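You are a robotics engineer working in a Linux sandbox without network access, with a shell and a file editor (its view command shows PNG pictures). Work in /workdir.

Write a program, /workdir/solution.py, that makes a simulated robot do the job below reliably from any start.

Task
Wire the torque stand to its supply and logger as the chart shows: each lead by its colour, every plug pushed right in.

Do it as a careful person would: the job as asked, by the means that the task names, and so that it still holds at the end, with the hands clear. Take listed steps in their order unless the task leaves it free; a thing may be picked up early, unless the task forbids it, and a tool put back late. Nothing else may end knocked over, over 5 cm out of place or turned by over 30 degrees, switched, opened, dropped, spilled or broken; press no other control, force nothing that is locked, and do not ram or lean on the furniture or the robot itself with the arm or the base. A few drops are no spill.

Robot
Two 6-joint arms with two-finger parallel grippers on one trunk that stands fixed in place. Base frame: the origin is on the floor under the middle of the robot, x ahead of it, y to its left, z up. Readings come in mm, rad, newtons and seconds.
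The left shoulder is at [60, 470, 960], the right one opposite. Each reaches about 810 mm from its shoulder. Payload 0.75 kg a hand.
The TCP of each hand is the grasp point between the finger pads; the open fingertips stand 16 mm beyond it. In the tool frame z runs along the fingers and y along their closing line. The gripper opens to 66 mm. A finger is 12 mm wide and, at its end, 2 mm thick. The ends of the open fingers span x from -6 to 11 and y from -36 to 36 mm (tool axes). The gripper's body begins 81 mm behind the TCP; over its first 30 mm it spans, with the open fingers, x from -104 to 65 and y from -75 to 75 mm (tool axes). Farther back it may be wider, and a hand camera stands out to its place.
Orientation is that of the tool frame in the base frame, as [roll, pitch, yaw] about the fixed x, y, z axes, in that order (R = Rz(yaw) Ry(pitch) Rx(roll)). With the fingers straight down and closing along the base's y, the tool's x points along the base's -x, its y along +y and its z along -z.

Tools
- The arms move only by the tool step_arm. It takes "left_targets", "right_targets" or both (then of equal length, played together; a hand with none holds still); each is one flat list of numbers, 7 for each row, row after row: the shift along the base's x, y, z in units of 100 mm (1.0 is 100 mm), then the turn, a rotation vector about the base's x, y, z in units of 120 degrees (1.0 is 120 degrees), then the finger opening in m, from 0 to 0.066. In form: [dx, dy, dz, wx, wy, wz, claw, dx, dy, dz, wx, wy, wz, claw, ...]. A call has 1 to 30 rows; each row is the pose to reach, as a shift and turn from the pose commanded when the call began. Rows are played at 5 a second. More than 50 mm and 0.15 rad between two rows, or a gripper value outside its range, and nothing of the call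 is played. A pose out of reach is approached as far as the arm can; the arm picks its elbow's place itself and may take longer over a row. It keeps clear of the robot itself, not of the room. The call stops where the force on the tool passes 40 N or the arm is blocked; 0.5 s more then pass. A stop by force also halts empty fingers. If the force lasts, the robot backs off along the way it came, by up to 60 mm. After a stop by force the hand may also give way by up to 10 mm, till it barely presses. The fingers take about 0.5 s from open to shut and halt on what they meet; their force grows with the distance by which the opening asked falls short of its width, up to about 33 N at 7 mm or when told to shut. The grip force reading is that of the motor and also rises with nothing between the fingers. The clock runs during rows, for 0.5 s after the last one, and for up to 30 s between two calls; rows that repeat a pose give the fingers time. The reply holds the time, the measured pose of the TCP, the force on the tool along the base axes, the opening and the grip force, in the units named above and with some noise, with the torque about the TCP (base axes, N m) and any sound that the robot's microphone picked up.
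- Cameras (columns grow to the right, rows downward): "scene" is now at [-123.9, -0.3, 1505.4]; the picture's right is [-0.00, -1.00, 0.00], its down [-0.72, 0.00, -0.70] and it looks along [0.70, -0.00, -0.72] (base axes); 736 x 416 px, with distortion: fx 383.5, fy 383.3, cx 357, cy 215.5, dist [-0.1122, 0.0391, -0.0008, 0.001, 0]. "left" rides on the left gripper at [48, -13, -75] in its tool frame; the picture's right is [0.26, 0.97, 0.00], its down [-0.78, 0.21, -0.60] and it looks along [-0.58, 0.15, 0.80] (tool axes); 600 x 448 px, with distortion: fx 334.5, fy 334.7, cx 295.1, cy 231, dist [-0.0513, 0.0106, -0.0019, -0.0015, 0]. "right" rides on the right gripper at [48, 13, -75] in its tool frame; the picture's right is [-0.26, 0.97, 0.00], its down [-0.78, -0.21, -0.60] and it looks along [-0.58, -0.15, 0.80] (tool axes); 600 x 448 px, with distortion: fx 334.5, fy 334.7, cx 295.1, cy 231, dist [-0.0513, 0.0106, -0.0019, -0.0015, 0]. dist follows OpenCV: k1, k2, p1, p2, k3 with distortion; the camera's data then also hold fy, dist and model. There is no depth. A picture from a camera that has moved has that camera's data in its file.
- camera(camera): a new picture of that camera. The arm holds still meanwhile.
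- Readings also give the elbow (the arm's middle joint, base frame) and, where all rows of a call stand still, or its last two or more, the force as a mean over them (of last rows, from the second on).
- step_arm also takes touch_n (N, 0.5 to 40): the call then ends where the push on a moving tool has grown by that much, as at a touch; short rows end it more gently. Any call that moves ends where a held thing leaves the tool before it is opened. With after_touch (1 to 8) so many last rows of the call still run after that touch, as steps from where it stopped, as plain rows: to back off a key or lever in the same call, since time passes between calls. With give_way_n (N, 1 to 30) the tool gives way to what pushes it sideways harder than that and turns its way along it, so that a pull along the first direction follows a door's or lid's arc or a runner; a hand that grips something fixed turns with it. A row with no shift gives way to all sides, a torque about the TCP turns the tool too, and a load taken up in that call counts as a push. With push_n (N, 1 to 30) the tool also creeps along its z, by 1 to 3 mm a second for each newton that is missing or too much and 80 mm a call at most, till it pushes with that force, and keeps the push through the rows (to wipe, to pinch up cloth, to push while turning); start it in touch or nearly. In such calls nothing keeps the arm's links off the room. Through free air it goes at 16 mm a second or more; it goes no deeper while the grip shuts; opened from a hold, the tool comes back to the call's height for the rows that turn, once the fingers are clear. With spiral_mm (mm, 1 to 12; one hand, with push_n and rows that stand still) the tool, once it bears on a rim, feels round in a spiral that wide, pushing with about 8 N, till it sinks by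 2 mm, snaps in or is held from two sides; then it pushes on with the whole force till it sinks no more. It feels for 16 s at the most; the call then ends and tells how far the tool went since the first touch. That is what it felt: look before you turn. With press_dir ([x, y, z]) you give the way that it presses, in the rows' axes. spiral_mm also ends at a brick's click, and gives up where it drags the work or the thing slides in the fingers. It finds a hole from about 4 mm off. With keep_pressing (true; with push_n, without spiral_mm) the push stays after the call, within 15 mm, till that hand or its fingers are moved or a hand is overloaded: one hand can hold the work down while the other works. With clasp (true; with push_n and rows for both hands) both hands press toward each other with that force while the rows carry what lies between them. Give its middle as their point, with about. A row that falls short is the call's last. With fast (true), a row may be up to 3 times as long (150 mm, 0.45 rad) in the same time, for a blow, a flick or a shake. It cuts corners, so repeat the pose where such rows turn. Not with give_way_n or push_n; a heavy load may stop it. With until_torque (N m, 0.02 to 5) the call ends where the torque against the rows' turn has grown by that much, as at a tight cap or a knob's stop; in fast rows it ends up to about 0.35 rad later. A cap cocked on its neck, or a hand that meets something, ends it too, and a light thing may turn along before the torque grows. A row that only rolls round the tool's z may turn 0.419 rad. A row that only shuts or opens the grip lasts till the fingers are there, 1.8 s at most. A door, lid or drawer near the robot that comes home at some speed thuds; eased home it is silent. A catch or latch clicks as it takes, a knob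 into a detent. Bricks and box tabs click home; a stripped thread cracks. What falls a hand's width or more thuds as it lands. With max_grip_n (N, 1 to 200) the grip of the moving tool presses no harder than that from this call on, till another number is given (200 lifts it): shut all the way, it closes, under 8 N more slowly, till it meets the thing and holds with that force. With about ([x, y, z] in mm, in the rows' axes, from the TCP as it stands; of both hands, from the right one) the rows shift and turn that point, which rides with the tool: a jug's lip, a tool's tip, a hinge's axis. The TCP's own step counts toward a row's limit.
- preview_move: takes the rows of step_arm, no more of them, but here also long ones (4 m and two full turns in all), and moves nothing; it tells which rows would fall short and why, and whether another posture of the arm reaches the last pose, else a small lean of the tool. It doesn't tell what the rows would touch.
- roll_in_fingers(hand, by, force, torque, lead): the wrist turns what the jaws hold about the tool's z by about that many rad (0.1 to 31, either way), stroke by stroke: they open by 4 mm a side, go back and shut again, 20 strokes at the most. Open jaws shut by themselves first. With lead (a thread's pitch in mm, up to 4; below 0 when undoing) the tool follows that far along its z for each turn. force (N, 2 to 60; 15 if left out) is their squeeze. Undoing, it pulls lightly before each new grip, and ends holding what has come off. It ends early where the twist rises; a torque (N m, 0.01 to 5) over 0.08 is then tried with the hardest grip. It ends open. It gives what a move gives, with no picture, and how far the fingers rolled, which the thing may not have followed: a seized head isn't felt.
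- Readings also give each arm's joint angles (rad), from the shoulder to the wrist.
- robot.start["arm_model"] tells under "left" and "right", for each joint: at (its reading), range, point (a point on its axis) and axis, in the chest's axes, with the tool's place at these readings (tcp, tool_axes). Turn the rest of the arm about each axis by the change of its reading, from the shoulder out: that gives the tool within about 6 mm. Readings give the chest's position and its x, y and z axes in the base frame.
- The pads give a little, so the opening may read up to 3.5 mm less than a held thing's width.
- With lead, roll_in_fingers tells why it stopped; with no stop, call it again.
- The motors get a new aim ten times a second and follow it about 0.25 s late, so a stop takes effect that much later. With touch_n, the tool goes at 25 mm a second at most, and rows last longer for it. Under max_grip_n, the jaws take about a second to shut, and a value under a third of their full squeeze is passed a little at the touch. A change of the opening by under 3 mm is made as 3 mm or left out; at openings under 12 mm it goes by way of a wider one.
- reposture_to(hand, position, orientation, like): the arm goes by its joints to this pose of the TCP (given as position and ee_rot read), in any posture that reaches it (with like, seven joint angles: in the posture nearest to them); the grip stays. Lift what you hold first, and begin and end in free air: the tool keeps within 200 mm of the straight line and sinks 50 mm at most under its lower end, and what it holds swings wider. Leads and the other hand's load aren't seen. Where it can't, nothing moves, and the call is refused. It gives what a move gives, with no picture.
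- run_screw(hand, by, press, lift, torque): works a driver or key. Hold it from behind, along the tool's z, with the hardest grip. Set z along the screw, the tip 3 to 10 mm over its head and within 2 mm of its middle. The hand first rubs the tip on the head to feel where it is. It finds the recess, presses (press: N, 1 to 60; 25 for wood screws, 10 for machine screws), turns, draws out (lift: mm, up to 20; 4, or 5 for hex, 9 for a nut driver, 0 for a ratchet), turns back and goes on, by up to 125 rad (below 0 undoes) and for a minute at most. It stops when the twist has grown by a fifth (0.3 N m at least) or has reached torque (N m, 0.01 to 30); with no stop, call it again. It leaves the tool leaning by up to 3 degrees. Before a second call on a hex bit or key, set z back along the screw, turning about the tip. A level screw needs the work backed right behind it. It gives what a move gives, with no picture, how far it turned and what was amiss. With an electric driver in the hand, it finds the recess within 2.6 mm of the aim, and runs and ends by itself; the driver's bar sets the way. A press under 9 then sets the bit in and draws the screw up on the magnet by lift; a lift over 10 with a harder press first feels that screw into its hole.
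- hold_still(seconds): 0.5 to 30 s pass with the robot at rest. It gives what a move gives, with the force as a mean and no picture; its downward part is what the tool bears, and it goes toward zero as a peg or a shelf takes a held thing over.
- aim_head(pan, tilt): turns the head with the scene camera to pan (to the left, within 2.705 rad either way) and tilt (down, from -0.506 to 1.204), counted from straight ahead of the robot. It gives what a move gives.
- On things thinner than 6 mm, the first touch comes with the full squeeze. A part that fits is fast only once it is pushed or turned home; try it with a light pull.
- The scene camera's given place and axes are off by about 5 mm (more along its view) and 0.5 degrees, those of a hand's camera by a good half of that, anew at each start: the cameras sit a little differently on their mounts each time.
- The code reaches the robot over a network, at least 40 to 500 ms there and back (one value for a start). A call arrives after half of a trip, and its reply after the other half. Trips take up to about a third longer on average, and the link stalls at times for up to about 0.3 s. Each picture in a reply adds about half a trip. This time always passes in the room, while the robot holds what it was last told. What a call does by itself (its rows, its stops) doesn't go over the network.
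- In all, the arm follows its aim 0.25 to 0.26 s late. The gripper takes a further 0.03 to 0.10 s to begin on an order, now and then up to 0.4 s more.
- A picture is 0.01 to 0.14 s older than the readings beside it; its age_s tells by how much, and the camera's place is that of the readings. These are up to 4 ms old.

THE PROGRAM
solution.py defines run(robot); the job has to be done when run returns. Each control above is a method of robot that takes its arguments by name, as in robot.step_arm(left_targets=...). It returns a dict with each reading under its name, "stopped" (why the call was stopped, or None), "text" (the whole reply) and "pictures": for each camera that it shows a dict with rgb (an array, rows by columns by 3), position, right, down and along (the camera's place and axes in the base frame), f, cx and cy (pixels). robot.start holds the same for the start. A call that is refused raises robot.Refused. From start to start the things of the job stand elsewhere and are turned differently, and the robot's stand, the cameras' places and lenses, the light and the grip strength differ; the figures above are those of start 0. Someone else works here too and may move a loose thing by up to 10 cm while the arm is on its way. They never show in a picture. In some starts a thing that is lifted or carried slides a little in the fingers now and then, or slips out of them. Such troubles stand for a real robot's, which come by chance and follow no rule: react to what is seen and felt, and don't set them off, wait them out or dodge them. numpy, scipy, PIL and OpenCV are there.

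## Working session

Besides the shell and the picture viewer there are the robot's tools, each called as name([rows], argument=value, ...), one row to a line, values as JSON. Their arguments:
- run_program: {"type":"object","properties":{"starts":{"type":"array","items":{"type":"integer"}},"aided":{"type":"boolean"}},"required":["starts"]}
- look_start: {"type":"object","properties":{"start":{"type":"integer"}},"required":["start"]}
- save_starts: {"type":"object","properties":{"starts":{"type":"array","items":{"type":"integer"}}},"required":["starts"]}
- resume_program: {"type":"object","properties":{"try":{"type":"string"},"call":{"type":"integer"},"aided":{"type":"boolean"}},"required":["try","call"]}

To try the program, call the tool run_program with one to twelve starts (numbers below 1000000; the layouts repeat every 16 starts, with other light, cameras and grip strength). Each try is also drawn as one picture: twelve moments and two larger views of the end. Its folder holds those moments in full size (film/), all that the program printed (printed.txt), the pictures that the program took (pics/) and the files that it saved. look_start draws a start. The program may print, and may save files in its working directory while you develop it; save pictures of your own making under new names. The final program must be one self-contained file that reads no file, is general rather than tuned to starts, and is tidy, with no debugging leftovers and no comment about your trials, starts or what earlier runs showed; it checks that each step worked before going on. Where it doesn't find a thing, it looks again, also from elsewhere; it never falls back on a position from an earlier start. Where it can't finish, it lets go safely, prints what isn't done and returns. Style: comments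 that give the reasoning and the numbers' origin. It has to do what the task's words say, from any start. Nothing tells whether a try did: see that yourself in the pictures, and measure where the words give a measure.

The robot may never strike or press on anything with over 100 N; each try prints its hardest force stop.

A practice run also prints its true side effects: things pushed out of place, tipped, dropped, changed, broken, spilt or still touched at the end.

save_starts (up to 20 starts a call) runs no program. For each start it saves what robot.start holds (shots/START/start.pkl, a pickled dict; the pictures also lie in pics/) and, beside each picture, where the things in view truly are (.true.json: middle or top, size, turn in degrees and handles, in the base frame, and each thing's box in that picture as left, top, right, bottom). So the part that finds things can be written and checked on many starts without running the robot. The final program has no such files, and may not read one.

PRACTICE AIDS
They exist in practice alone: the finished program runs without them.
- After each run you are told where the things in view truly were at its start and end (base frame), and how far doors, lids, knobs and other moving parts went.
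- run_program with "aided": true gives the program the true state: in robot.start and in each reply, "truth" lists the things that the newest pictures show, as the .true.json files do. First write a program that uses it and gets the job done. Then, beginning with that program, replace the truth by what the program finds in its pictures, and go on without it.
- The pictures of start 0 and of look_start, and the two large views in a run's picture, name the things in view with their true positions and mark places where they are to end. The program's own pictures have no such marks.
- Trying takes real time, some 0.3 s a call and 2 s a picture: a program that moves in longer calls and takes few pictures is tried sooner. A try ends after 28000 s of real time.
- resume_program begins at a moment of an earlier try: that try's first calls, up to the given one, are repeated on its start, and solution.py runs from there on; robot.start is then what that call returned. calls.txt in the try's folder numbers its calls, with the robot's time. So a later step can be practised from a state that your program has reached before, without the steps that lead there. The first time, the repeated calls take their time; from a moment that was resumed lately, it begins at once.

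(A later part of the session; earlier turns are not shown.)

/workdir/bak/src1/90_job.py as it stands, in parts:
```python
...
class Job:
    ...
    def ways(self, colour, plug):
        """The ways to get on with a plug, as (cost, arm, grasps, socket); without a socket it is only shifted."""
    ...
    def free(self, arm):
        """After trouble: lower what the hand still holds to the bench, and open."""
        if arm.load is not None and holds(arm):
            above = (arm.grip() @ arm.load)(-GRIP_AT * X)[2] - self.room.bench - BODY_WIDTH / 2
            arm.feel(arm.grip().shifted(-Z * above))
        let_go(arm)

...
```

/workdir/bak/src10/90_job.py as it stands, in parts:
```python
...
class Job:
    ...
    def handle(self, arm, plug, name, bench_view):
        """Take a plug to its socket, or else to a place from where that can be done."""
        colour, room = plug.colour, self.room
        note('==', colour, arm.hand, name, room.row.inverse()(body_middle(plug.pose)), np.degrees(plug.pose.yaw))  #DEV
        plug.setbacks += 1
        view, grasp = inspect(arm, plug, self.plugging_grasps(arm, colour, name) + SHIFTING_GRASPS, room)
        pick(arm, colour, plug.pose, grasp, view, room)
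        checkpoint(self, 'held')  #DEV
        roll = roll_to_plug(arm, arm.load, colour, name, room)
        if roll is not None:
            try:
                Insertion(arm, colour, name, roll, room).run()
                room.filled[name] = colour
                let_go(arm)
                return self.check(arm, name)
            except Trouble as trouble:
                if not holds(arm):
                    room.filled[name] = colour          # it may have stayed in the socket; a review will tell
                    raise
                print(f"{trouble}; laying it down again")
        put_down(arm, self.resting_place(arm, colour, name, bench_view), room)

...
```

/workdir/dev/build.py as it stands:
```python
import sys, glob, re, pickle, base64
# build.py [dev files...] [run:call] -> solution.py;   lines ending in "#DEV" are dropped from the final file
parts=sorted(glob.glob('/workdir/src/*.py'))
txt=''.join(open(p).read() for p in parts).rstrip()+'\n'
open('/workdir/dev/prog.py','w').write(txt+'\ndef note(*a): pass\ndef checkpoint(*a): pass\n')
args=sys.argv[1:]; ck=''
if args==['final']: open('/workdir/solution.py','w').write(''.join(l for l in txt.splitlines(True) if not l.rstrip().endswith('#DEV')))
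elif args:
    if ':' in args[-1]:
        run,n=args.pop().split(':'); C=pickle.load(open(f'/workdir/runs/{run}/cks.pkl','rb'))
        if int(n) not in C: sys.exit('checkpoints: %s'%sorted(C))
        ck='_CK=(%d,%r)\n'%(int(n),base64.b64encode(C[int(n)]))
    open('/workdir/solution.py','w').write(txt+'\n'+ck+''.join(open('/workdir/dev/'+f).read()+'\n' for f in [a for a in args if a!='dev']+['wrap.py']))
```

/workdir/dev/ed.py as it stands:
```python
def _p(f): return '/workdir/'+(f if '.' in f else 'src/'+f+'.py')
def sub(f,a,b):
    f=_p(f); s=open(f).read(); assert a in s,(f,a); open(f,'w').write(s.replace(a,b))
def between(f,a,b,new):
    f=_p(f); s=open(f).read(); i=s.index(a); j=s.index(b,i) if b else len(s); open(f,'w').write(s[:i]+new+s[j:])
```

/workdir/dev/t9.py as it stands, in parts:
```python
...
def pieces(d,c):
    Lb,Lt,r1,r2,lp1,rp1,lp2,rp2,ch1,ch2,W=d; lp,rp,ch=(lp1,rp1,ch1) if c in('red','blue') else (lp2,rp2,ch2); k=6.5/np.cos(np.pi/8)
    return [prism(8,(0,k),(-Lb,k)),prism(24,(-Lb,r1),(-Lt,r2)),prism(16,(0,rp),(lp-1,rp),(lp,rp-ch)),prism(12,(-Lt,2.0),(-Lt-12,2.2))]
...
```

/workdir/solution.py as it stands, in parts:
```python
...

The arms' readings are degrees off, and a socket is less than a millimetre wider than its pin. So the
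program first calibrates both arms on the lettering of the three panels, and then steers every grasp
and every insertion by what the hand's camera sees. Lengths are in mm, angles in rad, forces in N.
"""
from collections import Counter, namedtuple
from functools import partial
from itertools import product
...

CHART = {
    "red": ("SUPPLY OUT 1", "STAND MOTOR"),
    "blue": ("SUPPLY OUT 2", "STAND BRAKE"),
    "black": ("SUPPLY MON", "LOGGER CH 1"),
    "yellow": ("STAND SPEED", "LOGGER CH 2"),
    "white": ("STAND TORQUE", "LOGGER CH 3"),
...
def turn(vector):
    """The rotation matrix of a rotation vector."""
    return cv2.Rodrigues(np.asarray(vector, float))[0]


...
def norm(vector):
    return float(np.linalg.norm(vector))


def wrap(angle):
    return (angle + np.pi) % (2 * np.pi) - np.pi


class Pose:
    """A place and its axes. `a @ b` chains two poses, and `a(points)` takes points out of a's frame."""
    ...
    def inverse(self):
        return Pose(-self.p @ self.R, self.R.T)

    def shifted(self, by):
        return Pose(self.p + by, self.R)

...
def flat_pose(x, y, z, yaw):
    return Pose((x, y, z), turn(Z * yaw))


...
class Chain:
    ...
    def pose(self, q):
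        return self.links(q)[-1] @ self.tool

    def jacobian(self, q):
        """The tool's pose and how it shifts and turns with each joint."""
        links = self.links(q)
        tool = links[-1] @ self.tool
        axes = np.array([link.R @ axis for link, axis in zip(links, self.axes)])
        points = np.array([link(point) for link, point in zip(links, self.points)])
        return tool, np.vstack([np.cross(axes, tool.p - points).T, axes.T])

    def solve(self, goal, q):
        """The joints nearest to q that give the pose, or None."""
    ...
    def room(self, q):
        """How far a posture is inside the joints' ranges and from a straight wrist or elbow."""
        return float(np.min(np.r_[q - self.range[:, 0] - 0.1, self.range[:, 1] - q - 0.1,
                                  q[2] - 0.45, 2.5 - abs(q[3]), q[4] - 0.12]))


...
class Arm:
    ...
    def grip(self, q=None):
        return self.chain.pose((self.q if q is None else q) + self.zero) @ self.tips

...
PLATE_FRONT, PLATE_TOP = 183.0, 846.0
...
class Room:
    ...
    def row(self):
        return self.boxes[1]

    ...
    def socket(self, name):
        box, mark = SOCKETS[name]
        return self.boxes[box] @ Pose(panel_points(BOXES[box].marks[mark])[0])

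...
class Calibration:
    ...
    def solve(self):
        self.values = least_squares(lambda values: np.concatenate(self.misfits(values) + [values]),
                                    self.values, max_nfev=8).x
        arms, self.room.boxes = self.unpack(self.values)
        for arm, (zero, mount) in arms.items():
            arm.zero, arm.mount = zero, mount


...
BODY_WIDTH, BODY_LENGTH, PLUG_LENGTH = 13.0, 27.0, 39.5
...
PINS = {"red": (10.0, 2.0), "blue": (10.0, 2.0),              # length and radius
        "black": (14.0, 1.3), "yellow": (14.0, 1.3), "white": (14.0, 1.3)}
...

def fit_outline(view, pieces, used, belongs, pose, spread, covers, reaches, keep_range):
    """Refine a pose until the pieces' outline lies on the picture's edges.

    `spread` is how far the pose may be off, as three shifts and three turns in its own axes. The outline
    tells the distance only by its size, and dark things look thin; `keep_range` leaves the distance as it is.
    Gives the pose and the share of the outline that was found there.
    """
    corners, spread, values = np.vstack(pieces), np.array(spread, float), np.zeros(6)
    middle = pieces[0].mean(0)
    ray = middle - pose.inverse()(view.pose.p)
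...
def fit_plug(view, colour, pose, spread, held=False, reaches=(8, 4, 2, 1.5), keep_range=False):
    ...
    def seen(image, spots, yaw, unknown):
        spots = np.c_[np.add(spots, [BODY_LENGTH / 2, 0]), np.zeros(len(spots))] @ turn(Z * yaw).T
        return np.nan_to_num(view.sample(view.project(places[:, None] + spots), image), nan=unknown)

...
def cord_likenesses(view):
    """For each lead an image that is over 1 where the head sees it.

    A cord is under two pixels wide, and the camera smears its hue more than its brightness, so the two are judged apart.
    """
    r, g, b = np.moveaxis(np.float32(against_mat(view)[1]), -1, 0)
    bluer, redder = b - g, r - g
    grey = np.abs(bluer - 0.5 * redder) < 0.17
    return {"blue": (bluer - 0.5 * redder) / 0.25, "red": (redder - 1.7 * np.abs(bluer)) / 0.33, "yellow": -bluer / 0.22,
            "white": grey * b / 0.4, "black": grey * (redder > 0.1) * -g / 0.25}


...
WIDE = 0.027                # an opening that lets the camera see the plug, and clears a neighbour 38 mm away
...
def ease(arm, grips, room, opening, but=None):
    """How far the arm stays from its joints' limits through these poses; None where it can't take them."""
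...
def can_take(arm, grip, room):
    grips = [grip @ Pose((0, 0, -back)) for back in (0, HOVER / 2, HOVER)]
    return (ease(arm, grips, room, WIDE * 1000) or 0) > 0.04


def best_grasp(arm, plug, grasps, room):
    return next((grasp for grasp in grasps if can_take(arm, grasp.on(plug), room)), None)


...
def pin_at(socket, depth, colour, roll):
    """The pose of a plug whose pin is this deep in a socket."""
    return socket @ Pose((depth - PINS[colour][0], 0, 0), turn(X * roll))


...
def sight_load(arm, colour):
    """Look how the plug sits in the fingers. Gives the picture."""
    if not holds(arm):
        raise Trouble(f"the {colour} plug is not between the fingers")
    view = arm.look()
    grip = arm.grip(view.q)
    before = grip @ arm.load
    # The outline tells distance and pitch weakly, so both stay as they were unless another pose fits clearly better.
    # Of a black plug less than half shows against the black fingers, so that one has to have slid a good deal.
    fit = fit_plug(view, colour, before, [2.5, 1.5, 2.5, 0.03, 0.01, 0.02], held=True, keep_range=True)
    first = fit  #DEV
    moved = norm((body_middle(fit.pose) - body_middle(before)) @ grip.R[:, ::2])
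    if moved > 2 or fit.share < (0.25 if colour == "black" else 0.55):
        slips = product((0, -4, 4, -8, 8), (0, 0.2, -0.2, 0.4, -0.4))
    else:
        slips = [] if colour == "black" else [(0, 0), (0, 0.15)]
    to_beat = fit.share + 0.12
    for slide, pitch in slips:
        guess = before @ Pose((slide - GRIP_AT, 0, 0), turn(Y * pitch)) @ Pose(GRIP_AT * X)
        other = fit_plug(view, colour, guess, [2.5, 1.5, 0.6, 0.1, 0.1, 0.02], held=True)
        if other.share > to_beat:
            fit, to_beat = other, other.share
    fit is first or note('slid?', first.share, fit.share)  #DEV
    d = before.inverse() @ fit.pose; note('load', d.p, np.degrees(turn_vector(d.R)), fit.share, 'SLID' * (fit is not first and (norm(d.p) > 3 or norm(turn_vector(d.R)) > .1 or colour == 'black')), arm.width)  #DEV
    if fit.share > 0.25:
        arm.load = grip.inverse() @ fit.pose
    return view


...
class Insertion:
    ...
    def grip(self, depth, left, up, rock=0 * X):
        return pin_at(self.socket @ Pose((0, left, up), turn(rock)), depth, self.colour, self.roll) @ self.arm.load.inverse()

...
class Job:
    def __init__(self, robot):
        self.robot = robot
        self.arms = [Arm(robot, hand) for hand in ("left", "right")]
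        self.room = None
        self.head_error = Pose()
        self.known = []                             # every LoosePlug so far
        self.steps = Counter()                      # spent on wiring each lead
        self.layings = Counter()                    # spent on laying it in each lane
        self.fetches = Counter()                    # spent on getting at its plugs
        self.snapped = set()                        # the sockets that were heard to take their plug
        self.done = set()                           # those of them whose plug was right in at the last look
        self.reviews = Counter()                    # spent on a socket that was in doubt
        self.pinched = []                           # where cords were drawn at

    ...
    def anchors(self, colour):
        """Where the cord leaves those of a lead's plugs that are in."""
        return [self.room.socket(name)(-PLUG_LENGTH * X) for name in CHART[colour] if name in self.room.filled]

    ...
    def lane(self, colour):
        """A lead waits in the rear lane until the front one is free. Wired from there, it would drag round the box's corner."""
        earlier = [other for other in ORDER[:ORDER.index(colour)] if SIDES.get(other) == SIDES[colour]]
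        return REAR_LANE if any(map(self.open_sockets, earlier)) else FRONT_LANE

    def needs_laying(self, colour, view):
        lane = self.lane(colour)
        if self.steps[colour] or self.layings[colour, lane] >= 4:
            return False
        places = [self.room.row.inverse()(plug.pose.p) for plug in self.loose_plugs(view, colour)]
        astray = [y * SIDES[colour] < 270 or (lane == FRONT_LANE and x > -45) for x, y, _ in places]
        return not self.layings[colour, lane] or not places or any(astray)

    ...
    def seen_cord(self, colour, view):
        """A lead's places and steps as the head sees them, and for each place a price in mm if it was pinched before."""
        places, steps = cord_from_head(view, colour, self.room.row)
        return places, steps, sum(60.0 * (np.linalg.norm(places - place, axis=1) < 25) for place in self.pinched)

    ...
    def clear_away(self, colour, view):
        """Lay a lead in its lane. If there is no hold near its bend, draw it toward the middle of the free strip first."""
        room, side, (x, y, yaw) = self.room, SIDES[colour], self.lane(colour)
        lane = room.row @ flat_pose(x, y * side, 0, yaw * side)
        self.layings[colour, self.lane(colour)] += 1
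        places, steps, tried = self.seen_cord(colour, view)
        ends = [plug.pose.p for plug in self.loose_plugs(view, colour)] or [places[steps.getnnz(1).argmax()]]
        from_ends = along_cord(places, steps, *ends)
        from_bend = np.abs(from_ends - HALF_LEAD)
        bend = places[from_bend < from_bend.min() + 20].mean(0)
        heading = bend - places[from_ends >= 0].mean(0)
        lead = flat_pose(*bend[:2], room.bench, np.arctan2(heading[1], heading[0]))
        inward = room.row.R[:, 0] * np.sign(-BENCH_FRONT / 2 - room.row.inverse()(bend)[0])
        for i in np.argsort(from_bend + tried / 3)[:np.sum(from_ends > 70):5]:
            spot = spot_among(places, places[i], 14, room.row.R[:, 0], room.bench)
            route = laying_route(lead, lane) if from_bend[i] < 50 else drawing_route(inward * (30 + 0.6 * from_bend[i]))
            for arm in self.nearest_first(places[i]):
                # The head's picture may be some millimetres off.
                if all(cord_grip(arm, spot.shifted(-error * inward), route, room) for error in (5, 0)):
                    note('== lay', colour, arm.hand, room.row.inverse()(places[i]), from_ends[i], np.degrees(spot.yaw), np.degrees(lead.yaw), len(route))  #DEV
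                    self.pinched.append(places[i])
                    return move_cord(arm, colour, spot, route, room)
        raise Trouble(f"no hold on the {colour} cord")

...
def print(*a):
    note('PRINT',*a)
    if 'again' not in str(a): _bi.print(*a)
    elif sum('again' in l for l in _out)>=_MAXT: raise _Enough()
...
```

View /workdir/tmp/a.png

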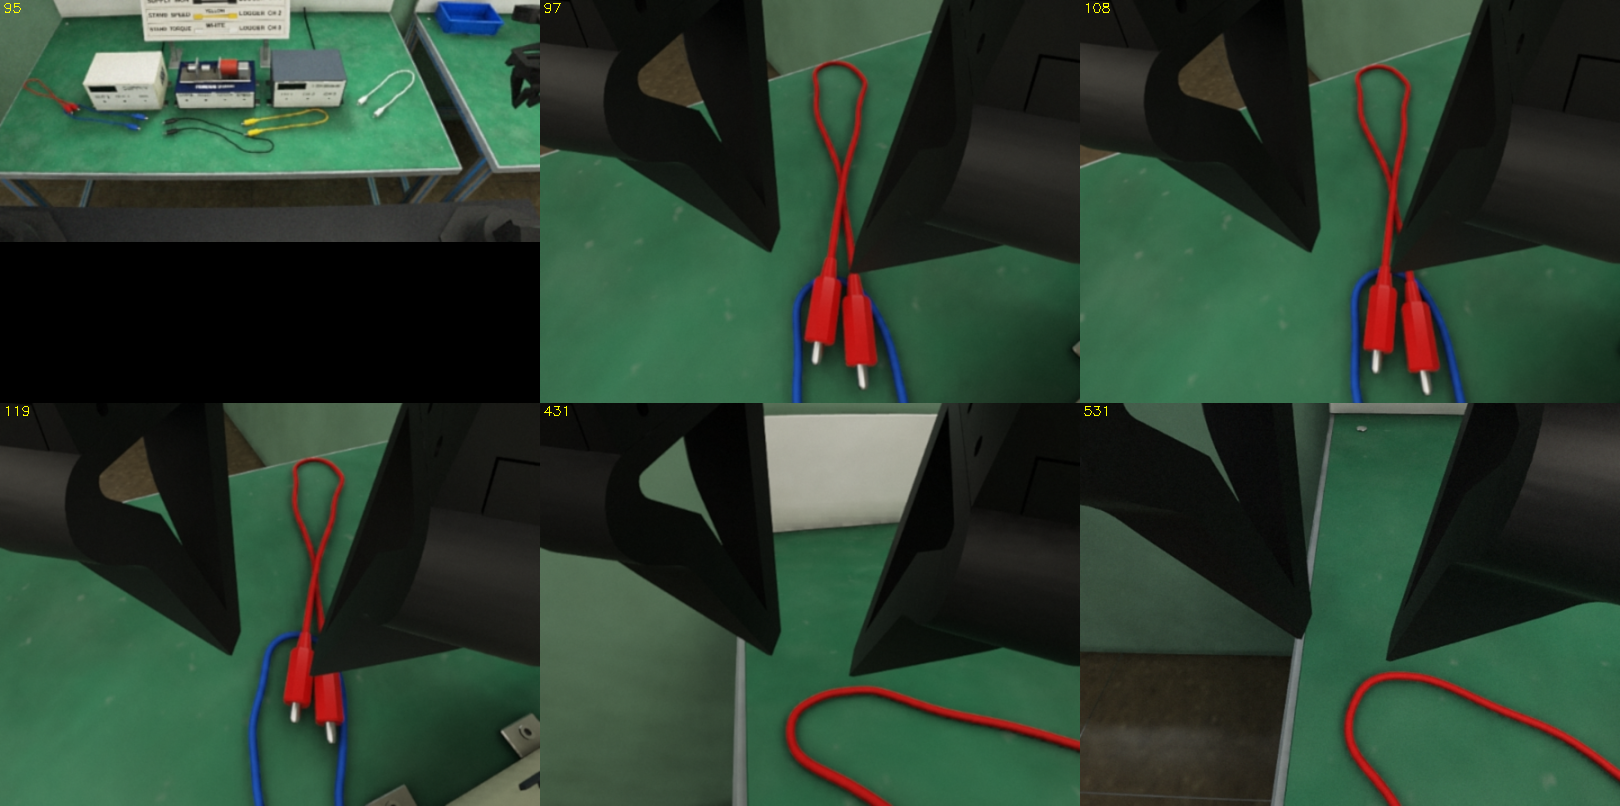

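```bash
cd /workdir; cat > /tmp/e.py <<'E'
from ed import *
sub('90_job','self.pinched = []                           # where cords were drawn at','self.pinched = {colour: [] for colour in CHART}         # where each cord was taken so far')
sub('90_job','for place in self.pinched)','for place in self.pinched[colour])')
sub('90_job','self.pinched.append(','self.pinched[colour].append(')
sub('90_job','from_bend + tried / 3','from_bend + 0.7 * tried')
sub('90_job','self.layings[colour, lane] >= 4','self.layings[colour, lane] >= 5')
sub('85_hand','''        arm.load = grip.inverse() @ fit.pose
''','''        # Sideways, the middle between the fingers tells the pin's place as well as the picture does.
        load = grip.inverse() @ fit.pose
        arm.load = load.shifted(-Y * load(PINS[colour][0] * X) / 2)
''')
E
cd dev; PYTHONPATH=$PYTHONPATH:. python3 /tmp/e.py; cd ..; python3 dev/build.py final; wc solution.py; awk 'length>120' solution.py | wc -l;  awk 'length>130' solution.py | wc -l; sed -n '/^# -* geometry/,/^class Chain/p;/^class View/,/^# -* the arms/p' solution.py; cat src/40_boxes.py src/50_calib.py
```

```text
 1949 12773 98308 solution.py
33
1
# ---------------------------------------------------------------- geometry

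X, Y, Z = np.eye(3)


def turn(vector):
    """The rotation matrix of a rotation vector."""
    return cv2.Rodrigues(np.asarray(vector, float))[0]


def turn_vector(matrix):
    return Rotation.from_matrix(matrix).as_rotvec()


def nearest_rotation(columns):
    u, _, v = np.linalg.svd(np.array(columns, float).T)
    return u @ v


def norm(vector):
    return float(np.linalg.norm(vector))


def wrap(angle):
    return (angle + np.pi) % (2 * np.pi) - np.pi


class Pose:
    """A place and its axes. `a @ b` chains two poses, and `a(points)` takes points out of a's frame."""

    def __init__(self, p=(0, 0, 0), R=np.eye(3)):
        self.p, self.R = np.array(p, float), R

    def __matmul__(self, other):
        return Pose(self(other.p), self.R @ other.R)

    def __call__(self, points):
        return np.asarray(points, float) @ self.R.T + self.p

    def inverse(self):
        return Pose(-self.p @ self.R, self.R.T)

    def shifted(self, by):
        return Pose(self.p + by, self.R)

    @property
    def yaw(self):
        return float(np.arctan2(self.R[1, 0], self.R[0, 0]))


def nudge(six):
    """A small pose from three shifts and a rotation vector."""
    return Pose(six[:3], turn(six[3:]))


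def flat_pose(x, y, z, yaw):
    return Pose((x, y, z), turn(Z * yaw))


def hand_axes(tilt, roll=0.0):
    """Fingers down and tilted forward to +x, the camera behind them; then rolled about x."""
    return turn(X * roll) @ turn(-Y * tilt) @ np.diag([-1.0, 1.0, -1.0])


def robust_fit(residuals, start, scale):
    return least_squares(residuals, start, loss="cauchy", f_scale=scale, max_nfev=25).x


class View:
class View:
    """A picture with its lens and the pose of its camera (x right, y down, z along the view)."""
    """A picture with its lens and the pose of its camera (x right, y down, z along the view)."""


    def __init__(self, picture):
    def __init__(self, picture):
        self.rgb = np.asarray(picture["rgb"], np.float32)
        self.rgb = np.asarray(picture["rgb"], np.float32)
        self.pose = Pose(picture["position"], nearest_rotation([picture[k] for k in ("right", "down", "along")]))
        self.pose = Pose(picture["position"], nearest_rotation([picture[k] for k in ("right", "down", "along")]))
        self.focal = np.array([picture["f"], picture.get("fy", picture["f"])], float)
        self.focal = np.array([picture["f"], picture.get("fy", picture["f"])], float)
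        self.centre = np.array([picture["cx"], picture["cy"]], float)
        self.centre = np.array([picture["cx"], picture["cy"]], float)
        self.dist = np.array(picture.get("dist", np.zeros(5)), float)
        self.dist = np.array(picture.get("dist", np.zeros(5)), float)


    def project(self, points, pose=None):
    def project(self, points, pose=None):
        pose = pose or self.pose
        pose = pose or self.pose
        local = (np.asarray(points, float) - pose.p) @ pose.R
        local = (np.asarray(points, float) - pose.p) @ pose.R
        # Far outside the picture the lens polynomial means nothing, so points there are held at bay.
        # Far outside the picture the lens polynomial means nothing, so points there are held at bay.
        x, y = (np.clip(local[..., i] / np.maximum(local[..., 2], 1.0), -2.0, 2.0) for i in (0, 1))
        x, y = (np.clip(local[..., i] / np.maximum(local[..., 2], 1.0), -2.0, 2.0) for i in (0, 1))
        k1, k2, p1, p2, k3 = self.dist
        k1, k2, p1, p2, k3 = self.dist
        r2 = x * x + y * y
        r2 = x * x + y * y
        near = np.minimum(r2, 2.5)
        near = np.minimum(r2, 2.5)
        gain = 1 + near * (k1 + near * (k2 + near * k3))
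        gain = 1 + near * (k1 + near * (k2 + near * k3))
        return np.stack([x * gain + 2 * p1 * x * y + p2 * (r2 + 2 * x * x),
        return np.stack([x * gain + 2 * p1 * x * y + p2 * (r2 + 2 * x * x),
                         y * gain + 2 * p2 * x * y + p1 * (r2 + 2 * y * y)], -1) * self.focal + self.centre
                         y * gain + 2 * p2 * x * y + p1 * (r2 + 2 * y * y)], -1) * self.focal + self.centre


    def rays(self, pixels):
    def rays(self, pixels):
        matrix = np.array([[self.focal[0], 0, self.centre[0]], [0, self.focal[1], self.centre[1]], [0, 0, 1]])
        matrix = np.array([[self.focal[0], 0, self.centre[0]], [0, self.focal[1], self.centre[1]], [0, 0, 1]])
        flat = cv2.undistortPointsIter(np.asarray(pixels, float).reshape(-1, 1, 2), matrix, self.dist,
        flat = cv2.undistortPointsIter(np.asarray(pixels, float).reshape(-1, 1, 2), matrix, self.dist,
                                       None, None, (cv2.TERM_CRITERIA_COUNT, 20, 0)).reshape(-1, 2)
                                       None, None, (cv2.TERM_CRITERIA_COUNT, 20, 0)).reshape(-1, 2)
        return np.c_[flat, np.ones(len(flat))] @ self.pose.R.T
        return np.c_[flat, np.ones(len(flat))] @ self.pose.R.T


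    def sample(self, pixels, image=None):
    def sample(self, pixels, image=None):
        """The values of the picture, or of an image like it, at places between the pixels; nan outside it."""
        """The values of the picture, or of an image like it, at places between the pixels; nan outside it."""
        image = self.rgb if image is None else image
        image = self.rgb if image is None else image
        flat = np.float32(pixels).reshape(1, -1, 2)
        flat = np.float32(pixels).reshape(1, -1, 2)
        parts = [cv2.remap(image, part, None, cv2.INTER_LINEAR, borderValue=(np.nan,) * 3)
        parts = [cv2.remap(image, part, None, cv2.INTER_LINEAR, borderValue=(np.nan,) * 3)
                 for part in np.array_split(flat, flat.shape[1] // 30000 + 1, axis=1)]     # OpenCV's size limit
                 for part in np.array_split(flat, flat.shape[1] // 30000 + 1, axis=1)]     # OpenCV's size limit
        return np.concatenate(parts, axis=1).reshape(np.shape(pixels)[:-1] + image.shape[2:])
        return np.concatenate(parts, axis=1).reshape(np.shape(pixels)[:-1] + image.shape[2:])




class Chain:
class Chain:
    """The six joints of one arm, from the model that the robot gives."""

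    USED = [0, 1, 3, 4, 5, 6]       # the model's third joint is a dummy

    def __init__(self, start, hand):
        model = start["arm_model"][hand]
        chest = Pose(start["chest position"], nearest_rotation(start["chest axes"]))
        self.at = np.array(model["at"])[self.USED]
        self.range = np.array(model["range"])[self.USED]
        self.points = chest(np.array(model["point"])[self.USED])
        axes = np.array(model["axis"])[self.USED] @ chest.R.T
        self.axes = axes / np.linalg.norm(axes, axis=1, keepdims=True)
        self.tool = chest @ Pose(model["tcp"], nearest_rotation(model["tool_axes"]))

    def links(self, q):
        """How each link has moved from the model's posture."""
        moved, out = Pose(), []
        for axis, point, angle in zip(self.axes, self.points, q - self.at):
            R = turn(axis * angle)
            moved = moved @ Pose(point - R @ point, R)
            out.append(moved)
        return out

    def pose(self, q):
        return self.links(q)[-1] @ self.tool

    def jacobian(self, q):
        """The tool's pose and how it shifts and turns with each joint."""
        links = self.links(q)
        tool = links[-1] @ self.tool
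        axes = np.array([link.R @ axis for link, axis in zip(links, self.axes)])
        points = np.array([link(point) for link, point in zip(links, self.points)])
        return tool, np.vstack([np.cross(axes, tool.p - points).T, axes.T])

    def solve(self, goal, q):
        """The joints nearest to q that give the pose, or None."""
        weight = np.array([1, 1, 1, 200, 200, 200.0])       # a turn counts as at the hand's length
        for _ in range(40):
            tool, J = self.jacobian(q)
            error = weight * np.r_[goal.p - tool.p, turn_vector(goal.R @ tool.R.T)]
            if norm(error) < 0.02:
                return q
            J = weight[:, None] * J
            step = np.linalg.solve(J.T @ J + 0.05 * np.eye(6), J.T @ error)
            q = q + step * min(1.0, 0.4 / np.abs(step).max())
        return None

    def posture(self, goal):
        """The joints for a pose with the elbow up and the wrist bent downward, or None.

        All work is done in this one family of postures, so no move has to cross the straight wrist.
        """
        wrist = goal.p - goal.R[:, 2] * norm(self.tool.p - self.points[4])
        reach = wrist - self.points[1]
        if norm(reach) > norm(self.points[2] - self.points[1]) + norm(self.points[4] - self.points[2]) - 8:
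            return None
        q = np.array([0, 0.4, 1.8, 0, 0.8, 0])
        ahead = self.links(q)[3](self.points[4]) - self.points[1]
        q[0] = self.axes[0, 2] * wrap(np.arctan2(reach[1], reach[0]) - np.arctan2(ahead[1], ahead[0]))
        q[5] = q[0]
        q = self.solve(goal, q)
        if q is None:
            return None
        if q[4] < 0:
            q = q * [1, 1, 1, 1, -1, 1] + [0, 0, 0, np.pi, 0, np.pi]
        return self.solve(goal, wrap(q))

    def lever(self, q):
        """How far the forearm's middle is out in front of the shoulder's axis."""
        links = self.links(q)
        middle = (links[2](self.points[2]) + links[4](self.points[4])) / 2
        return np.cross(middle - links[1](self.points[1]), links[1].R @ self.axes[1])[2]

    def room(self, q):
        """How far a posture is inside the joints' ranges and from a straight wrist or elbow."""
        return float(np.min(np.r_[q - self.range[:, 0] - 0.1, self.range[:, 1] - q - 0.1,
                                  q[2] - 0.45, 2.5 - abs(q[3]), q[4] - 0.12]))


# ---------------------------------------------------------------- the arms

# ---------------------------------------------------------------- finding the boxes


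def panel_points(right_up):
    right_up = np.asarray(right_up, float).reshape(-1, 2)
    return np.c_[np.zeros(len(right_up)), -right_up[:, 0], right_up[:, 1] + SOCKET_HEIGHT]


def box_pattern(box):
    """Points in a box's frame that look light (1) or dark (0) from the head: the panel and what borders it."""
    edge, top = box.half_width, box.height

    def patch(value, xs, ys, zs):
        grid = np.stack(np.meshgrid(xs, ys, zs), -1).reshape(-1, 3)
        return np.c_[grid, np.full(len(grid), value)]

    across = np.linspace(12 - edge, edge - 12, 9)
    parts = [patch(1, [0], across, [14, 25, 51]), patch(1, [0], [12 - edge, edge - 12], [20, 32, 42]),
             patch(0, [-3, -12], across, [0]), patch(0, [0], [-edge - 7, edge + 7], [10, 20, 30])]
    if box.name != "STAND":
        parts += [patch(0, [0], [22, 40, 58, 76], [93]), patch(1, [0], across[:4], [77])]
    parts.append(patch(box.name == "SUPPLY", [10, 25], across, [top]))
    return np.vstack(parts)


def grid(xs, ys):
    return np.stack(np.meshgrid(xs, ys), -1).reshape(-1, 2)


def find_row(view):
    """The pose of the row of boxes (that of the stand) from the head's picture, to about a centimetre, or None."""
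    light = cv2.GaussianBlur(np.sqrt(view.rgb.min(2)), (0, 0), 0.8)
    patterns = [box_pattern(box) + [0, box.place, 0, 0] for box in BOXES]

    def match(pattern, places, yaw):
        points = np.c_[places, np.full(len(places), BENCH_HEIGHT)][:, None] + pattern[:, :3] @ turn(Z * yaw).T
        seen = np.nan_to_num(view.sample(view.project(points), light))
        seen -= seen.mean(1, keepdims=True)
        wanted = pattern[:, 3] - pattern[:, 3].mean()
        return seen @ wanted / (norm(wanted) * np.sqrt((seen ** 2).sum(1) + len(wanted)))

    # First coarsely over all that the arms could reach, then finely round the best place.
    place, yaw = np.array([520.0, 0.0]), 0.0
    for places, yaws in ((grid(np.arange(-180, 181, 8), np.arange(-240, 241, 12)), np.arange(-0.4, 0.41, 0.025)),
                         (grid(np.arange(-12, 13, 1), np.arange(-16, 17, 1)), np.arange(-0.03, 0.031, 0.005))):
        score = np.array([np.mean([match(pattern, place + places, yaw + more) for pattern in patterns], 0)
                          for more in yaws])
        a, b = np.unravel_index(score.argmax(), score.shape)
        place, yaw = place + places[b], yaw + yaws[a]
    return flat_pose(*place, BENCH_HEIGHT, yaw) if score.max() > 0.6 else None


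def dark_marks(view):
    """The centroids of small dark marks on a light, colourless ground: letters and sockets."""
    grey = view.rgb.mean(2)
    disk = cv2.getStructuringElement(cv2.MORPH_ELLIPSE, (25, 25))
    ground = cv2.blur(cv2.morphologyEx(cv2.GaussianBlur(grey, (0, 0), 1), cv2.MORPH_CLOSE, disk), (5, 5))
    ink = np.clip((0.85 - grey / (ground + 1)) / 0.5, 0, 1)
    dark = grey < 0.6 * cv2.dilate(ground, np.ones((5, 5)))
    _, labels, stats, _ = cv2.connectedComponentsWithStats(dark.astype(np.uint8))
    marks = []
    for label, (x, y, w, h, area) in enumerate(stats):
        if not 8 <= area <= 1500 or max(w, h) > 70 or min(x, y, grey.shape[1] - x - w, grey.shape[0] - y - h) < 4:
            continue
        window = np.s_[y - 4:y + h + 4, x - 4:x + w + 4]
        own = (labels[window] == label).astype(np.uint8)
        near, wide = (cv2.dilate(own, np.ones((size, size))) > 0 for size in (3, 7))
        ring = view.rgb[window][wide & ~near & (labels[window] == 0)]
        if len(ring) < 5:
            continue
        around = np.median(ring, 0)
        if around.min() < 40 or around.min() < 0.7 * around.max():
            continue
        weight = ink[window] * near + 1e-9
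        rows, columns = np.mgrid[window]
        marks.append((np.average(columns, weights=weight), np.average(rows, weights=weight)))
    return np.array(marks).reshape(-1, 2)


def match_panel(view, marks, box, pose, reach):
    """Which of a panel's marks lie where in the picture, if the panel is within `reach` of `pose`; or None."""
    if len(marks) < 8:
        return None
    local = pose.inverse()
    eye, rays = local(view.pose.p), view.rays(marks) @ local.R.T
    flat = (eye - rays * (eye[0] / np.maximum(rays[:, :1], 1e-3)))[:, 1:] * [-1, 1] - [0, SOCKET_HEIGHT]
    tree = cKDTree(flat)
    # Every pairing of a seen mark with a known one votes for a shift, at several turns, sizes and shears.
    middle, best = box.marks.mean(0), (0,)
    for angle in np.arange(-0.1, 0.11, 0.02):
        for size in np.arange(0.88, 1.13, 0.02):
            for shear in (-0.07, 0.0, 0.07):
                known = middle + (box.marks - middle) @ (size * np.array([[1, angle], [shear - angle, 1]]))
                shifts = (flat[:, None] - known).reshape(-1, 2)
                shifts = shifts[np.abs(shifts).max(1) < reach]
                if len(shifts) > 6:
                    votes = np.maximum(0, 1 - ((shifts[:, None] - shifts) ** 2).sum(2) / 6).sum(1)
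                    if votes.max() > best[0]:
                        best = (votes.max(), known + shifts[votes.argmax()])
    if best[0] < 5.5:
        return None
    distance, index = tree.query(best[1])
    good, points, six = distance < 2, pose(panel_points(box.marks)), np.zeros(6)
    for gate in (3.0, 1.5, 0.7):
        six = robust_fit(lambda six: np.r_[
            (view.project(points[good], view.pose @ nudge(six)) - marks[index[good]]).ravel(),
            six / [50, 50, 50, 0.25, 0.25, 0.25]], six, gate / 2)
        distance, index = cKDTree(marks).query(view.project(points, view.pose @ nudge(six)))
        good = distance < gate
        if good.sum() < 8:
            return None
    return panel_points(box.marks)[good], marks[index[good]]


# ---------------------------------------------------------------- calibration

# What the calibrated readings still miss from one posture to the next, as shifts and turns of the hand.
POSE_NOISE = np.array([0.4, 0.4, 0.4, 0.003, 0.003, 0.003])
PIXEL_NOISE = 0.2


class Calibration:
    """Finds the joints' zero errors, the cameras' mounts and the boxes' poses together, from views of the panels."""

    # How far each may be off: per arm six joints, the camera's shift and its turn, after the robot's
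    # description; the row's x, y, z and yaw from the head's view; and each box's x, y and yaw in the row.
    SPREAD = np.r_[([0.04] * 6 + [5] * 3 + [0.007] * 3) * 2, [12, 12, 1.5, 0.02], [1, 1, 0.003] * 3]

    def __init__(self, arms, row):
        self.arms, self.first_row = arms, row
        self.sightings = []
        self.values = np.zeros(len(self.SPREAD))
        self.room = Room(self.unpack(self.values)[1])

    def unpack(self, values):
        values = values * self.SPREAD
        arms = {arm: (part[:6], arm.given_mount @ nudge(part[6:]))
                for arm, part in zip(self.arms, values[:24].reshape(2, 12))}
        row = self.first_row @ flat_pose(*values[24:28])
        boxes = [row @ flat_pose(x, box.place + y, 0, yaw)
                 for box, (x, y, yaw) in zip(BOXES, values[28:].reshape(3, 3))]
        return arms, boxes

    def add(self, view, reach):
        """Take in the panels that a picture shows; tells which they are."""
        marks = dark_marks(view)
        found = {i: match for i, (box, pose) in enumerate(zip(BOXES, self.room.boxes))
                 if (match := match_panel(view, marks, box, pose, reach)) is not None}
        if found:
            # All marks of a view share the error of its pose, so that part of their misfit counts less.
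            points = np.vstack([self.room.boxes[i](local) for i, (local, _) in found.items()])
            hand = view.arm.grip(view.q)
            spread = np.array([(view.project(points, hand @ nudge(six) @ hand.inverse() @ view.pose)
                                - view.project(points)).ravel() for six in np.diag(POSE_NOISE)])
            covariance = spread.T @ spread + PIXEL_NOISE ** 2 * np.eye(points.size // 3 * 2)
            self.sightings.append((view, found, np.linalg.inv(np.linalg.cholesky(covariance))))
            self.solve()
        return list(found)

    def misfits(self, values):
        arms, boxes = self.unpack(values)
        out = []
        for view, found, whiten in self.sightings:
            zero, mount = arms[view.arm]
            pose = view.arm.chain.pose(view.q + zero) @ mount
            out.append(whiten @ np.concatenate([(view.project(boxes[i](local), pose) - pixels).ravel()
                                                for i, (local, pixels) in found.items()]))
        return out

    def solve(self):
        self.values = least_squares(lambda values: np.concatenate(self.misfits(values) + [values]),
                                    self.values, max_nfev=8).x
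        arms, self.room.boxes = self.unpack(self.values)
        for arm, (zero, mount) in arms.items():
            arm.zero, arm.mount = zero, mount


def calibrate(arm, calibration):
    """Show the stand and the arm's own box to its camera from postures that differ as much as possible."""
    room = calibration.room
    # Where to aim: a box and a spot left of its middle (mirrored for the right arm), yaw, tilt and roll.
    aims = list(product(((1 - arm.side, 25), (1 - arm.side, -25), (1, 55), (1, 15)),
                        (0.0, -0.45, -0.9, 0.45), (0.8, 0.55, 0.3), (0.0, -0.4, 0.4)))

    def postures(distance, margin):
        for (box, spot), yaw, tilt, roll in aims:
            aim = room.boxes[box] @ flat_pose(0, spot * arm.side, 40 + margin / 2, yaw * arm.side)
            grip = aim @ Pose((-distance, 0, 0), hand_axes(tilt, roll * arm.side))
            if room.clearance(grip(hand_points(66))) > margin:
                q = arm.joints_for(grip)
                if q is not None and arm.chain.room(q) > 0.1:
                    yield q

    tried, good = [], 0
    while good < 11 and len(tried) < 20:
        # Until two views have told where the panel is, the hand may be 25 mm from where it is thought.
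        rough = good < 2
        choice = list(postures(125, 50) if rough else postures((60, 95)[good % 2], 20))
        if not choice:
            break
        # The three big joints turn through smaller angles than the wrist, so they count more.
        q = max(choice, key=lambda q: min((norm((q - old) * [4, 4, 4, 1, 2, 1]) for old in tried), default=0))
        tried.append(q)
        try:
            travel(arm, q, room, 30 if rough else 10, 25)
        except Trouble:
            continue
        good += bool(calibration.add(arm.look(), 45 if rough else 20))
    return good
```

```bash
cd /workdir; grep -n "" src/*.py | grep -v "#DEV" | awk -F: '{l=$0; sub(/^[^:]*:[^:]*:/,"",l); if (length(l)>120) print substr($1,5,2)":"$2":"l}'
```

```text
30:36:        self.read_pose = Pose(reply[hand + "_position"], Rotation.from_euler("xyz", reply[hand + "_ee_rot"]).as_matrix())
30:55:        """A posture with the fingertips shifted, or None. A wrist that can't keep the hand's axes keeps its own angles."""
30:60:            q = q + np.r_[np.linalg.solve(self.chain.jacobian(q + self.zero)[1][:3, :3], goal.p - self.grip(q).p), 0, 0, 0]
45:21:                     for x in np.linspace(x0, x1, (x1 - x0) // 10 + 2) for y in np.linspace(-wide, wide, int(wide / 5) + 2)])
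45:52:        blocks = [(mirrored, (-500, -1, 0), (PLATE_FRONT, 900, PLATE_TOP)), (mirrored, (-500, 370, 0), (165, 570, 1000))]
45:59:        blocks += [(self.socket(name).inverse()(points), (-48, -7, -14), (0, 7, 7)) for name in self.filled if name != but]
70:277:    """A hand picture's likeness to a colour. What the fingers hide is unknown; they go on as a fan out of the picture."""
70:288:    return fit_plug(view, colour, pose, [error, error, 0.6 * error, 0.2, 0.01 if colour == "black" else 0.06, 0.035 * error],
75:9:    A cord is under two pixels wide, and the camera smears its hue more than its brightness, so the two are judged apart.
75:14:    return {"blue": (bluer - 0.5 * redder) / 0.25, "red": (redder - 1.7 * np.abs(bluer)) / 0.33, "yellow": -bluer / 0.22,
80:70:    """The best grip on a cord from which the arm can go a route, or None. Each step of the route moves the first pose."""
80:74:            if can_take(arm, grip, room) and (ease(arm, [move @ grip for move in [Pose()] + route], room, WIDE * 1000) or 0) > 0.04:
80:97:    """The share of some places (the last but one axis) that don't look like bare mat; `hidden` pieces are passed over."""
85:123:        grips = [down.shifted(aside * outward - front * room.row.R[:, 0]) for aside, front in ((55, 10), (40, 40), (-45, 20))]
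85:164:    """Up until the lead hangs free, then down along the lane, leaning to reach. Going farther out than down draws it straight."""
85:241:        return pin_at(self.socket @ Pose((0, left, up), turn(rock)), depth, self.colour, self.roll) @ self.arm.load.inverse()
85:253:        """Set the pin lightly against the panel. A run-up has all joints moving before it gets there. Gives the depth."""
85:368:    """The gap between the panel and the body of the plug in a socket, as far as it shows; None if the socket is empty."""
85:372:    fit = max((fit_plug(view, colour, guess, [2, 0.5, 0.5, 0.2, 0.04, 0.04], reaches=(5, 3, 2, 1.5)) for guess in guesses),
90:7:ORDER = ("black", "blue", "yellow", "red", "white")     # from the middle outward, so that each cord lies on the earlier ones
90:77:            same = [plug for plug in self.known if plug.colour == colour and abs(wrap(plug.seen.yaw - seen.pose.yaw)) < 0.3
90:89:        """Which plug goes to which socket. Seen from behind, the left plug takes the left socket, or the cord would loop."""
90:102:        """The cost and the arm of the best way to get on with a plug, or None. If need be, it is only shifted at first."""
90:109:                    ways.append((shifting + grasp.cost + norm(self.room.socket(name).p - arm.chain.points[1]) / 1000, arm))
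90:132:        """A lead waits in the rear lane until the front one is free. Wired from there, it would drag round the box's corner."""
90:155:        """A lead's places and steps as the head sees them, and for each place a price in mm if it was pinched before."""
90:157:        return places, steps, sum(60.0 * (np.linalg.norm(places - place, axis=1) < 25) for place in self.pinched[colour])
90:163:        """Lay a lead in its lane. If there is no hold near its bend, draw it toward the middle of the free strip first."""
90:203:                        all(best_grasp(other, spots[i] @ flat_pose(0, 0, 0, more), grasps, room) for more in (-0.2, 0.2))
90:236:        """Make sure by ear and eye that a plug is right in, and push it again if not. One that is gone counts as loose."""
90:277:        """Bring a lead's lost end onto the bench: pull out its other plug, lift the lead clear and plug that in again."""
90:301:            # Where the lead's two halves touch, the tracing cuts across. What lies right behind the plug is its own half.
90:309:            if from_lost[i] < (PLUG_LENGTH + 8 if plug else 10) or any(norm(here - end) < 80 for end in self.anchors(colour)):
```

```bash
cd /workdir; cat > /tmp/e.py <<'E'
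from ed import *
import glob
N={
'30:36':'''        angles = reply[hand + "_ee_rot"]
        self.read_pose = Pose(reply[hand + "_position"], Rotation.from_euler("xyz", angles).as_matrix())''',
'30:55':'''        """A posture with the fingertips shifted, or None. A wrist that can't keep the hand's axes keeps its angles."""''',
'30:60':'''            J = self.chain.jacobian(q + self.zero)[1]
            q = q + np.r_[np.linalg.solve(J[:3, :3], goal.p - self.grip(q).p), 0, 0, 0]''',
'45:21':'''                     for x in np.linspace(x0, x1, (x1 - x0) // 10 + 2)
                     for y in np.linspace(-wide, wide, int(wide / 5) + 2)])''',
'45:52':'''        blocks = [(mirrored, (-500, -1, 0), (PLATE_FRONT, 900, PLATE_TOP)),
                  (mirrored, (-500, 370, 0), (165, 570, 1000))]''',
'45:59':'''        blocks += [(self.socket(name).inverse()(points), (-48, -7, -14), (0, 7, 7))
                   for name in self.filled if name != but]''',
'70:277':'''    """A hand picture's likeness to a colour. What the fingers hide is unknown; they fan out of the picture."""''',
'70:288':'''    spread = [error, error, 0.6 * error, 0.2, 0.01 if colour == "black" else 0.06, 0.035 * error]
    return fit_plug(view, colour, pose, spread,''',
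'75:9':'''    A cord is under two pixels wide, and the camera smears its hue more than its brightness, so these are judged apart.''',
'75:14':'''    return {"blue": (bluer - 0.5 * redder) / 0.25, "red": (redder - 1.7 * np.abs(bluer)) / 0.33,''',
'80:70':'''    """The best grip on a cord from which the arm can go a route, or None. Each step of it moves the first pose."""''',
'80:74':'''            grips = [grip] + [move @ grip for move in route]
            if can_take(arm, grip, room) and (ease(arm, grips, room, WIDE * 1000) or 0) > 0.04:''',
'80:97':'''    """The share of some places (the last but one axis) that don't look like bare mat, apart from `hidden` pieces."""''',
'85:123':'''        grips = [down.shifted(aside * outward - front * room.row.R[:, 0])
                 for aside, front in ((55, 10), (40, 40), (-45, 20))]''',
'85:164':'''    """Up until the lead hangs free, then down along the lane. Going farther out than down draws it straight."""''',
'85:241':'''        hole = self.socket @ Pose((0, left, up), turn(rock))
        return pin_at(hole, depth, self.colour, self.roll) @ self.arm.load.inverse()''',
'85:253':'''        """Set the pin lightly against the panel, with a run-up that gets all joints moving. Gives the depth."""''',
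'85:368':'''    """The gap between the panel and the plug in a socket, as far as it shows; None if the socket is empty."""''',
'85:372':'''    spread = [2, 0.5, 0.5, 0.2, 0.04, 0.04]
    fit = max((fit_plug(view, colour, guess, spread, reaches=(5, 3, 2, 1.5)) for guess in guesses),''',
'90:7':'''ORDER = ("black", "blue", "yellow", "red", "white")     # from the middle outward: each cord lies on the earlier ones''',
'90:77':'''            same = [plug for plug in self.known
                    if plug.colour == colour and abs(wrap(plug.seen.yaw - seen.pose.yaw)) < 0.3''',
'90:89':'''        """Which plug goes where. Seen from behind, the left plug takes the left socket, or the cord would loop."""''',
'90:102':'''        """The cost and the arm of the best way to get on with a plug, or None. If need be, it is shifted first."""''',
'90:109':'''                    reach = norm(self.room.socket(name).p - arm.chain.points[1])
                    ways.append((shifting + grasp.cost + reach / 1000, arm))''',
'90:132':'''        """A lead waits in the rear lane until the front one is free. Wired from there, it would drag round a box."""''',
'90:155':'''        """A lead's places and steps as the head sees them, and a price in mm on each place that was pinched before."""''',
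'90:157':'''        tried = sum(60.0 * (np.linalg.norm(places - place, axis=1) < 25) for place in self.pinched[colour])
        return places, steps, tried''',
'90:163':'''        """Lay a lead in its lane. If there is no hold near its bend, first draw it toward the free strip's middle."""''',
'90:203':'''                        all(best_grasp(other, spots[i] @ flat_pose(0, 0, 0, by), grasps, room) for by in (-0.2, 0.2))''',
'90:236':'''        """Make sure by ear and eye that a plug is right in, and push it again if not. One that is gone is loose."""''',
'90:277':'''        """Bring a lead's lost end onto the bench: pull out its other plug, lift the lead clear and plug in again."""''',
'90:301':'''            # Where the lead's halves touch, the tracing cuts across. What lies right behind the plug is its own half.''',
'90:309':'''            in_air = any(norm(here - end) < 80 for end in self.anchors(colour))
            if in_air or from_lost[i] < (PLUG_LENGTH + 8 if plug else 10):''',
}
for f in sorted(glob.glob('/workdir/src/*.py')):
    L=open(f).read().split('\n'); k=f.split('/')[-1][:2]
    open(f,'w').write('\n'.join(N.get(f'{k}:{i+1}',l) for i,l in enumerate(L)))
sub('75_cords','            "white": grey * b / 0.4,','            "yellow": -bluer / 0.22, "white": grey * b / 0.4,')
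sub('70_plugs','''pose, spread,
                    reaches=(12,''','''pose, spread, reaches=(12,''')
between('10_head','The arms\' readings are','"""\nfrom coll','''The arms' readings are degrees off, and a socket is less than a millimetre wider than its pin. So the
program first calibrates both arms on the lettering of the three panels. It then lays the short leads
aside, so that none gets caught under another, and plugs the leads in one by one. The hand's camera
steers every grasp and insertion, and a plug counts as in once it was heard to snap and is seen against
its panel. Lengths are in mm, angles in rad, forces in N.
''')
sub('10_head','CHART = {','# As printed on the chart behind the stand.\nCHART = {')
sub('90_job','''"""Take a plug to its socket, or else''','''"""Take a plug to its socket, or else''') if False else None
E
cd dev; PYTHONPATH=$PYTHONPATH:. python3 /tmp/e.py; cd ..; python3 dev/build.py final; awk 'length>120' solution.py; python3 -m py_compile solution.py; cat > dev/unused.py <<'E'
import ast,re,collections
s=open('/workdir/solution.py').read(); t=ast.parse(s)
names=collections.Counter(re.findall(r'[A-Za-z_]\w*',re.sub(r'#.*','',re.sub(r'"""[\s\S]*?"""','',s))))
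for n in ast.walk(t):
    if isinstance(n,(ast.FunctionDef,ast.ClassDef)) and names[n.name]<2 and not n.name.startswith('__'): print('def',n.name)
    if isinstance(n,ast.Name) and isinstance(n.ctx,ast.Store) and names[n.id]<2: print('var',n.id)
    if isinstance(n,ast.alias) and names[n.asname or n.name]<2: print('import',n.name)
    if isinstance(n,ast.FunctionDef):
        loads={m.id for m in ast.walk(n) if isinstance(m,ast.Name) and isinstance(m.ctx,ast.Load)}
        for x in {m.id for m in ast.walk(n) if isinstance(m,ast.Name) and isinstance(m.ctx,ast.Store)}|{a.arg for a in n.args.args}:
            if x not in loads and x not in('_','self'): print('local',n.name,x)
E
python3 dev/unused.py; python3 dev/build.py; python3 dev/build.py dev; cp -r src bak/src12
```

```text
(no output)
```

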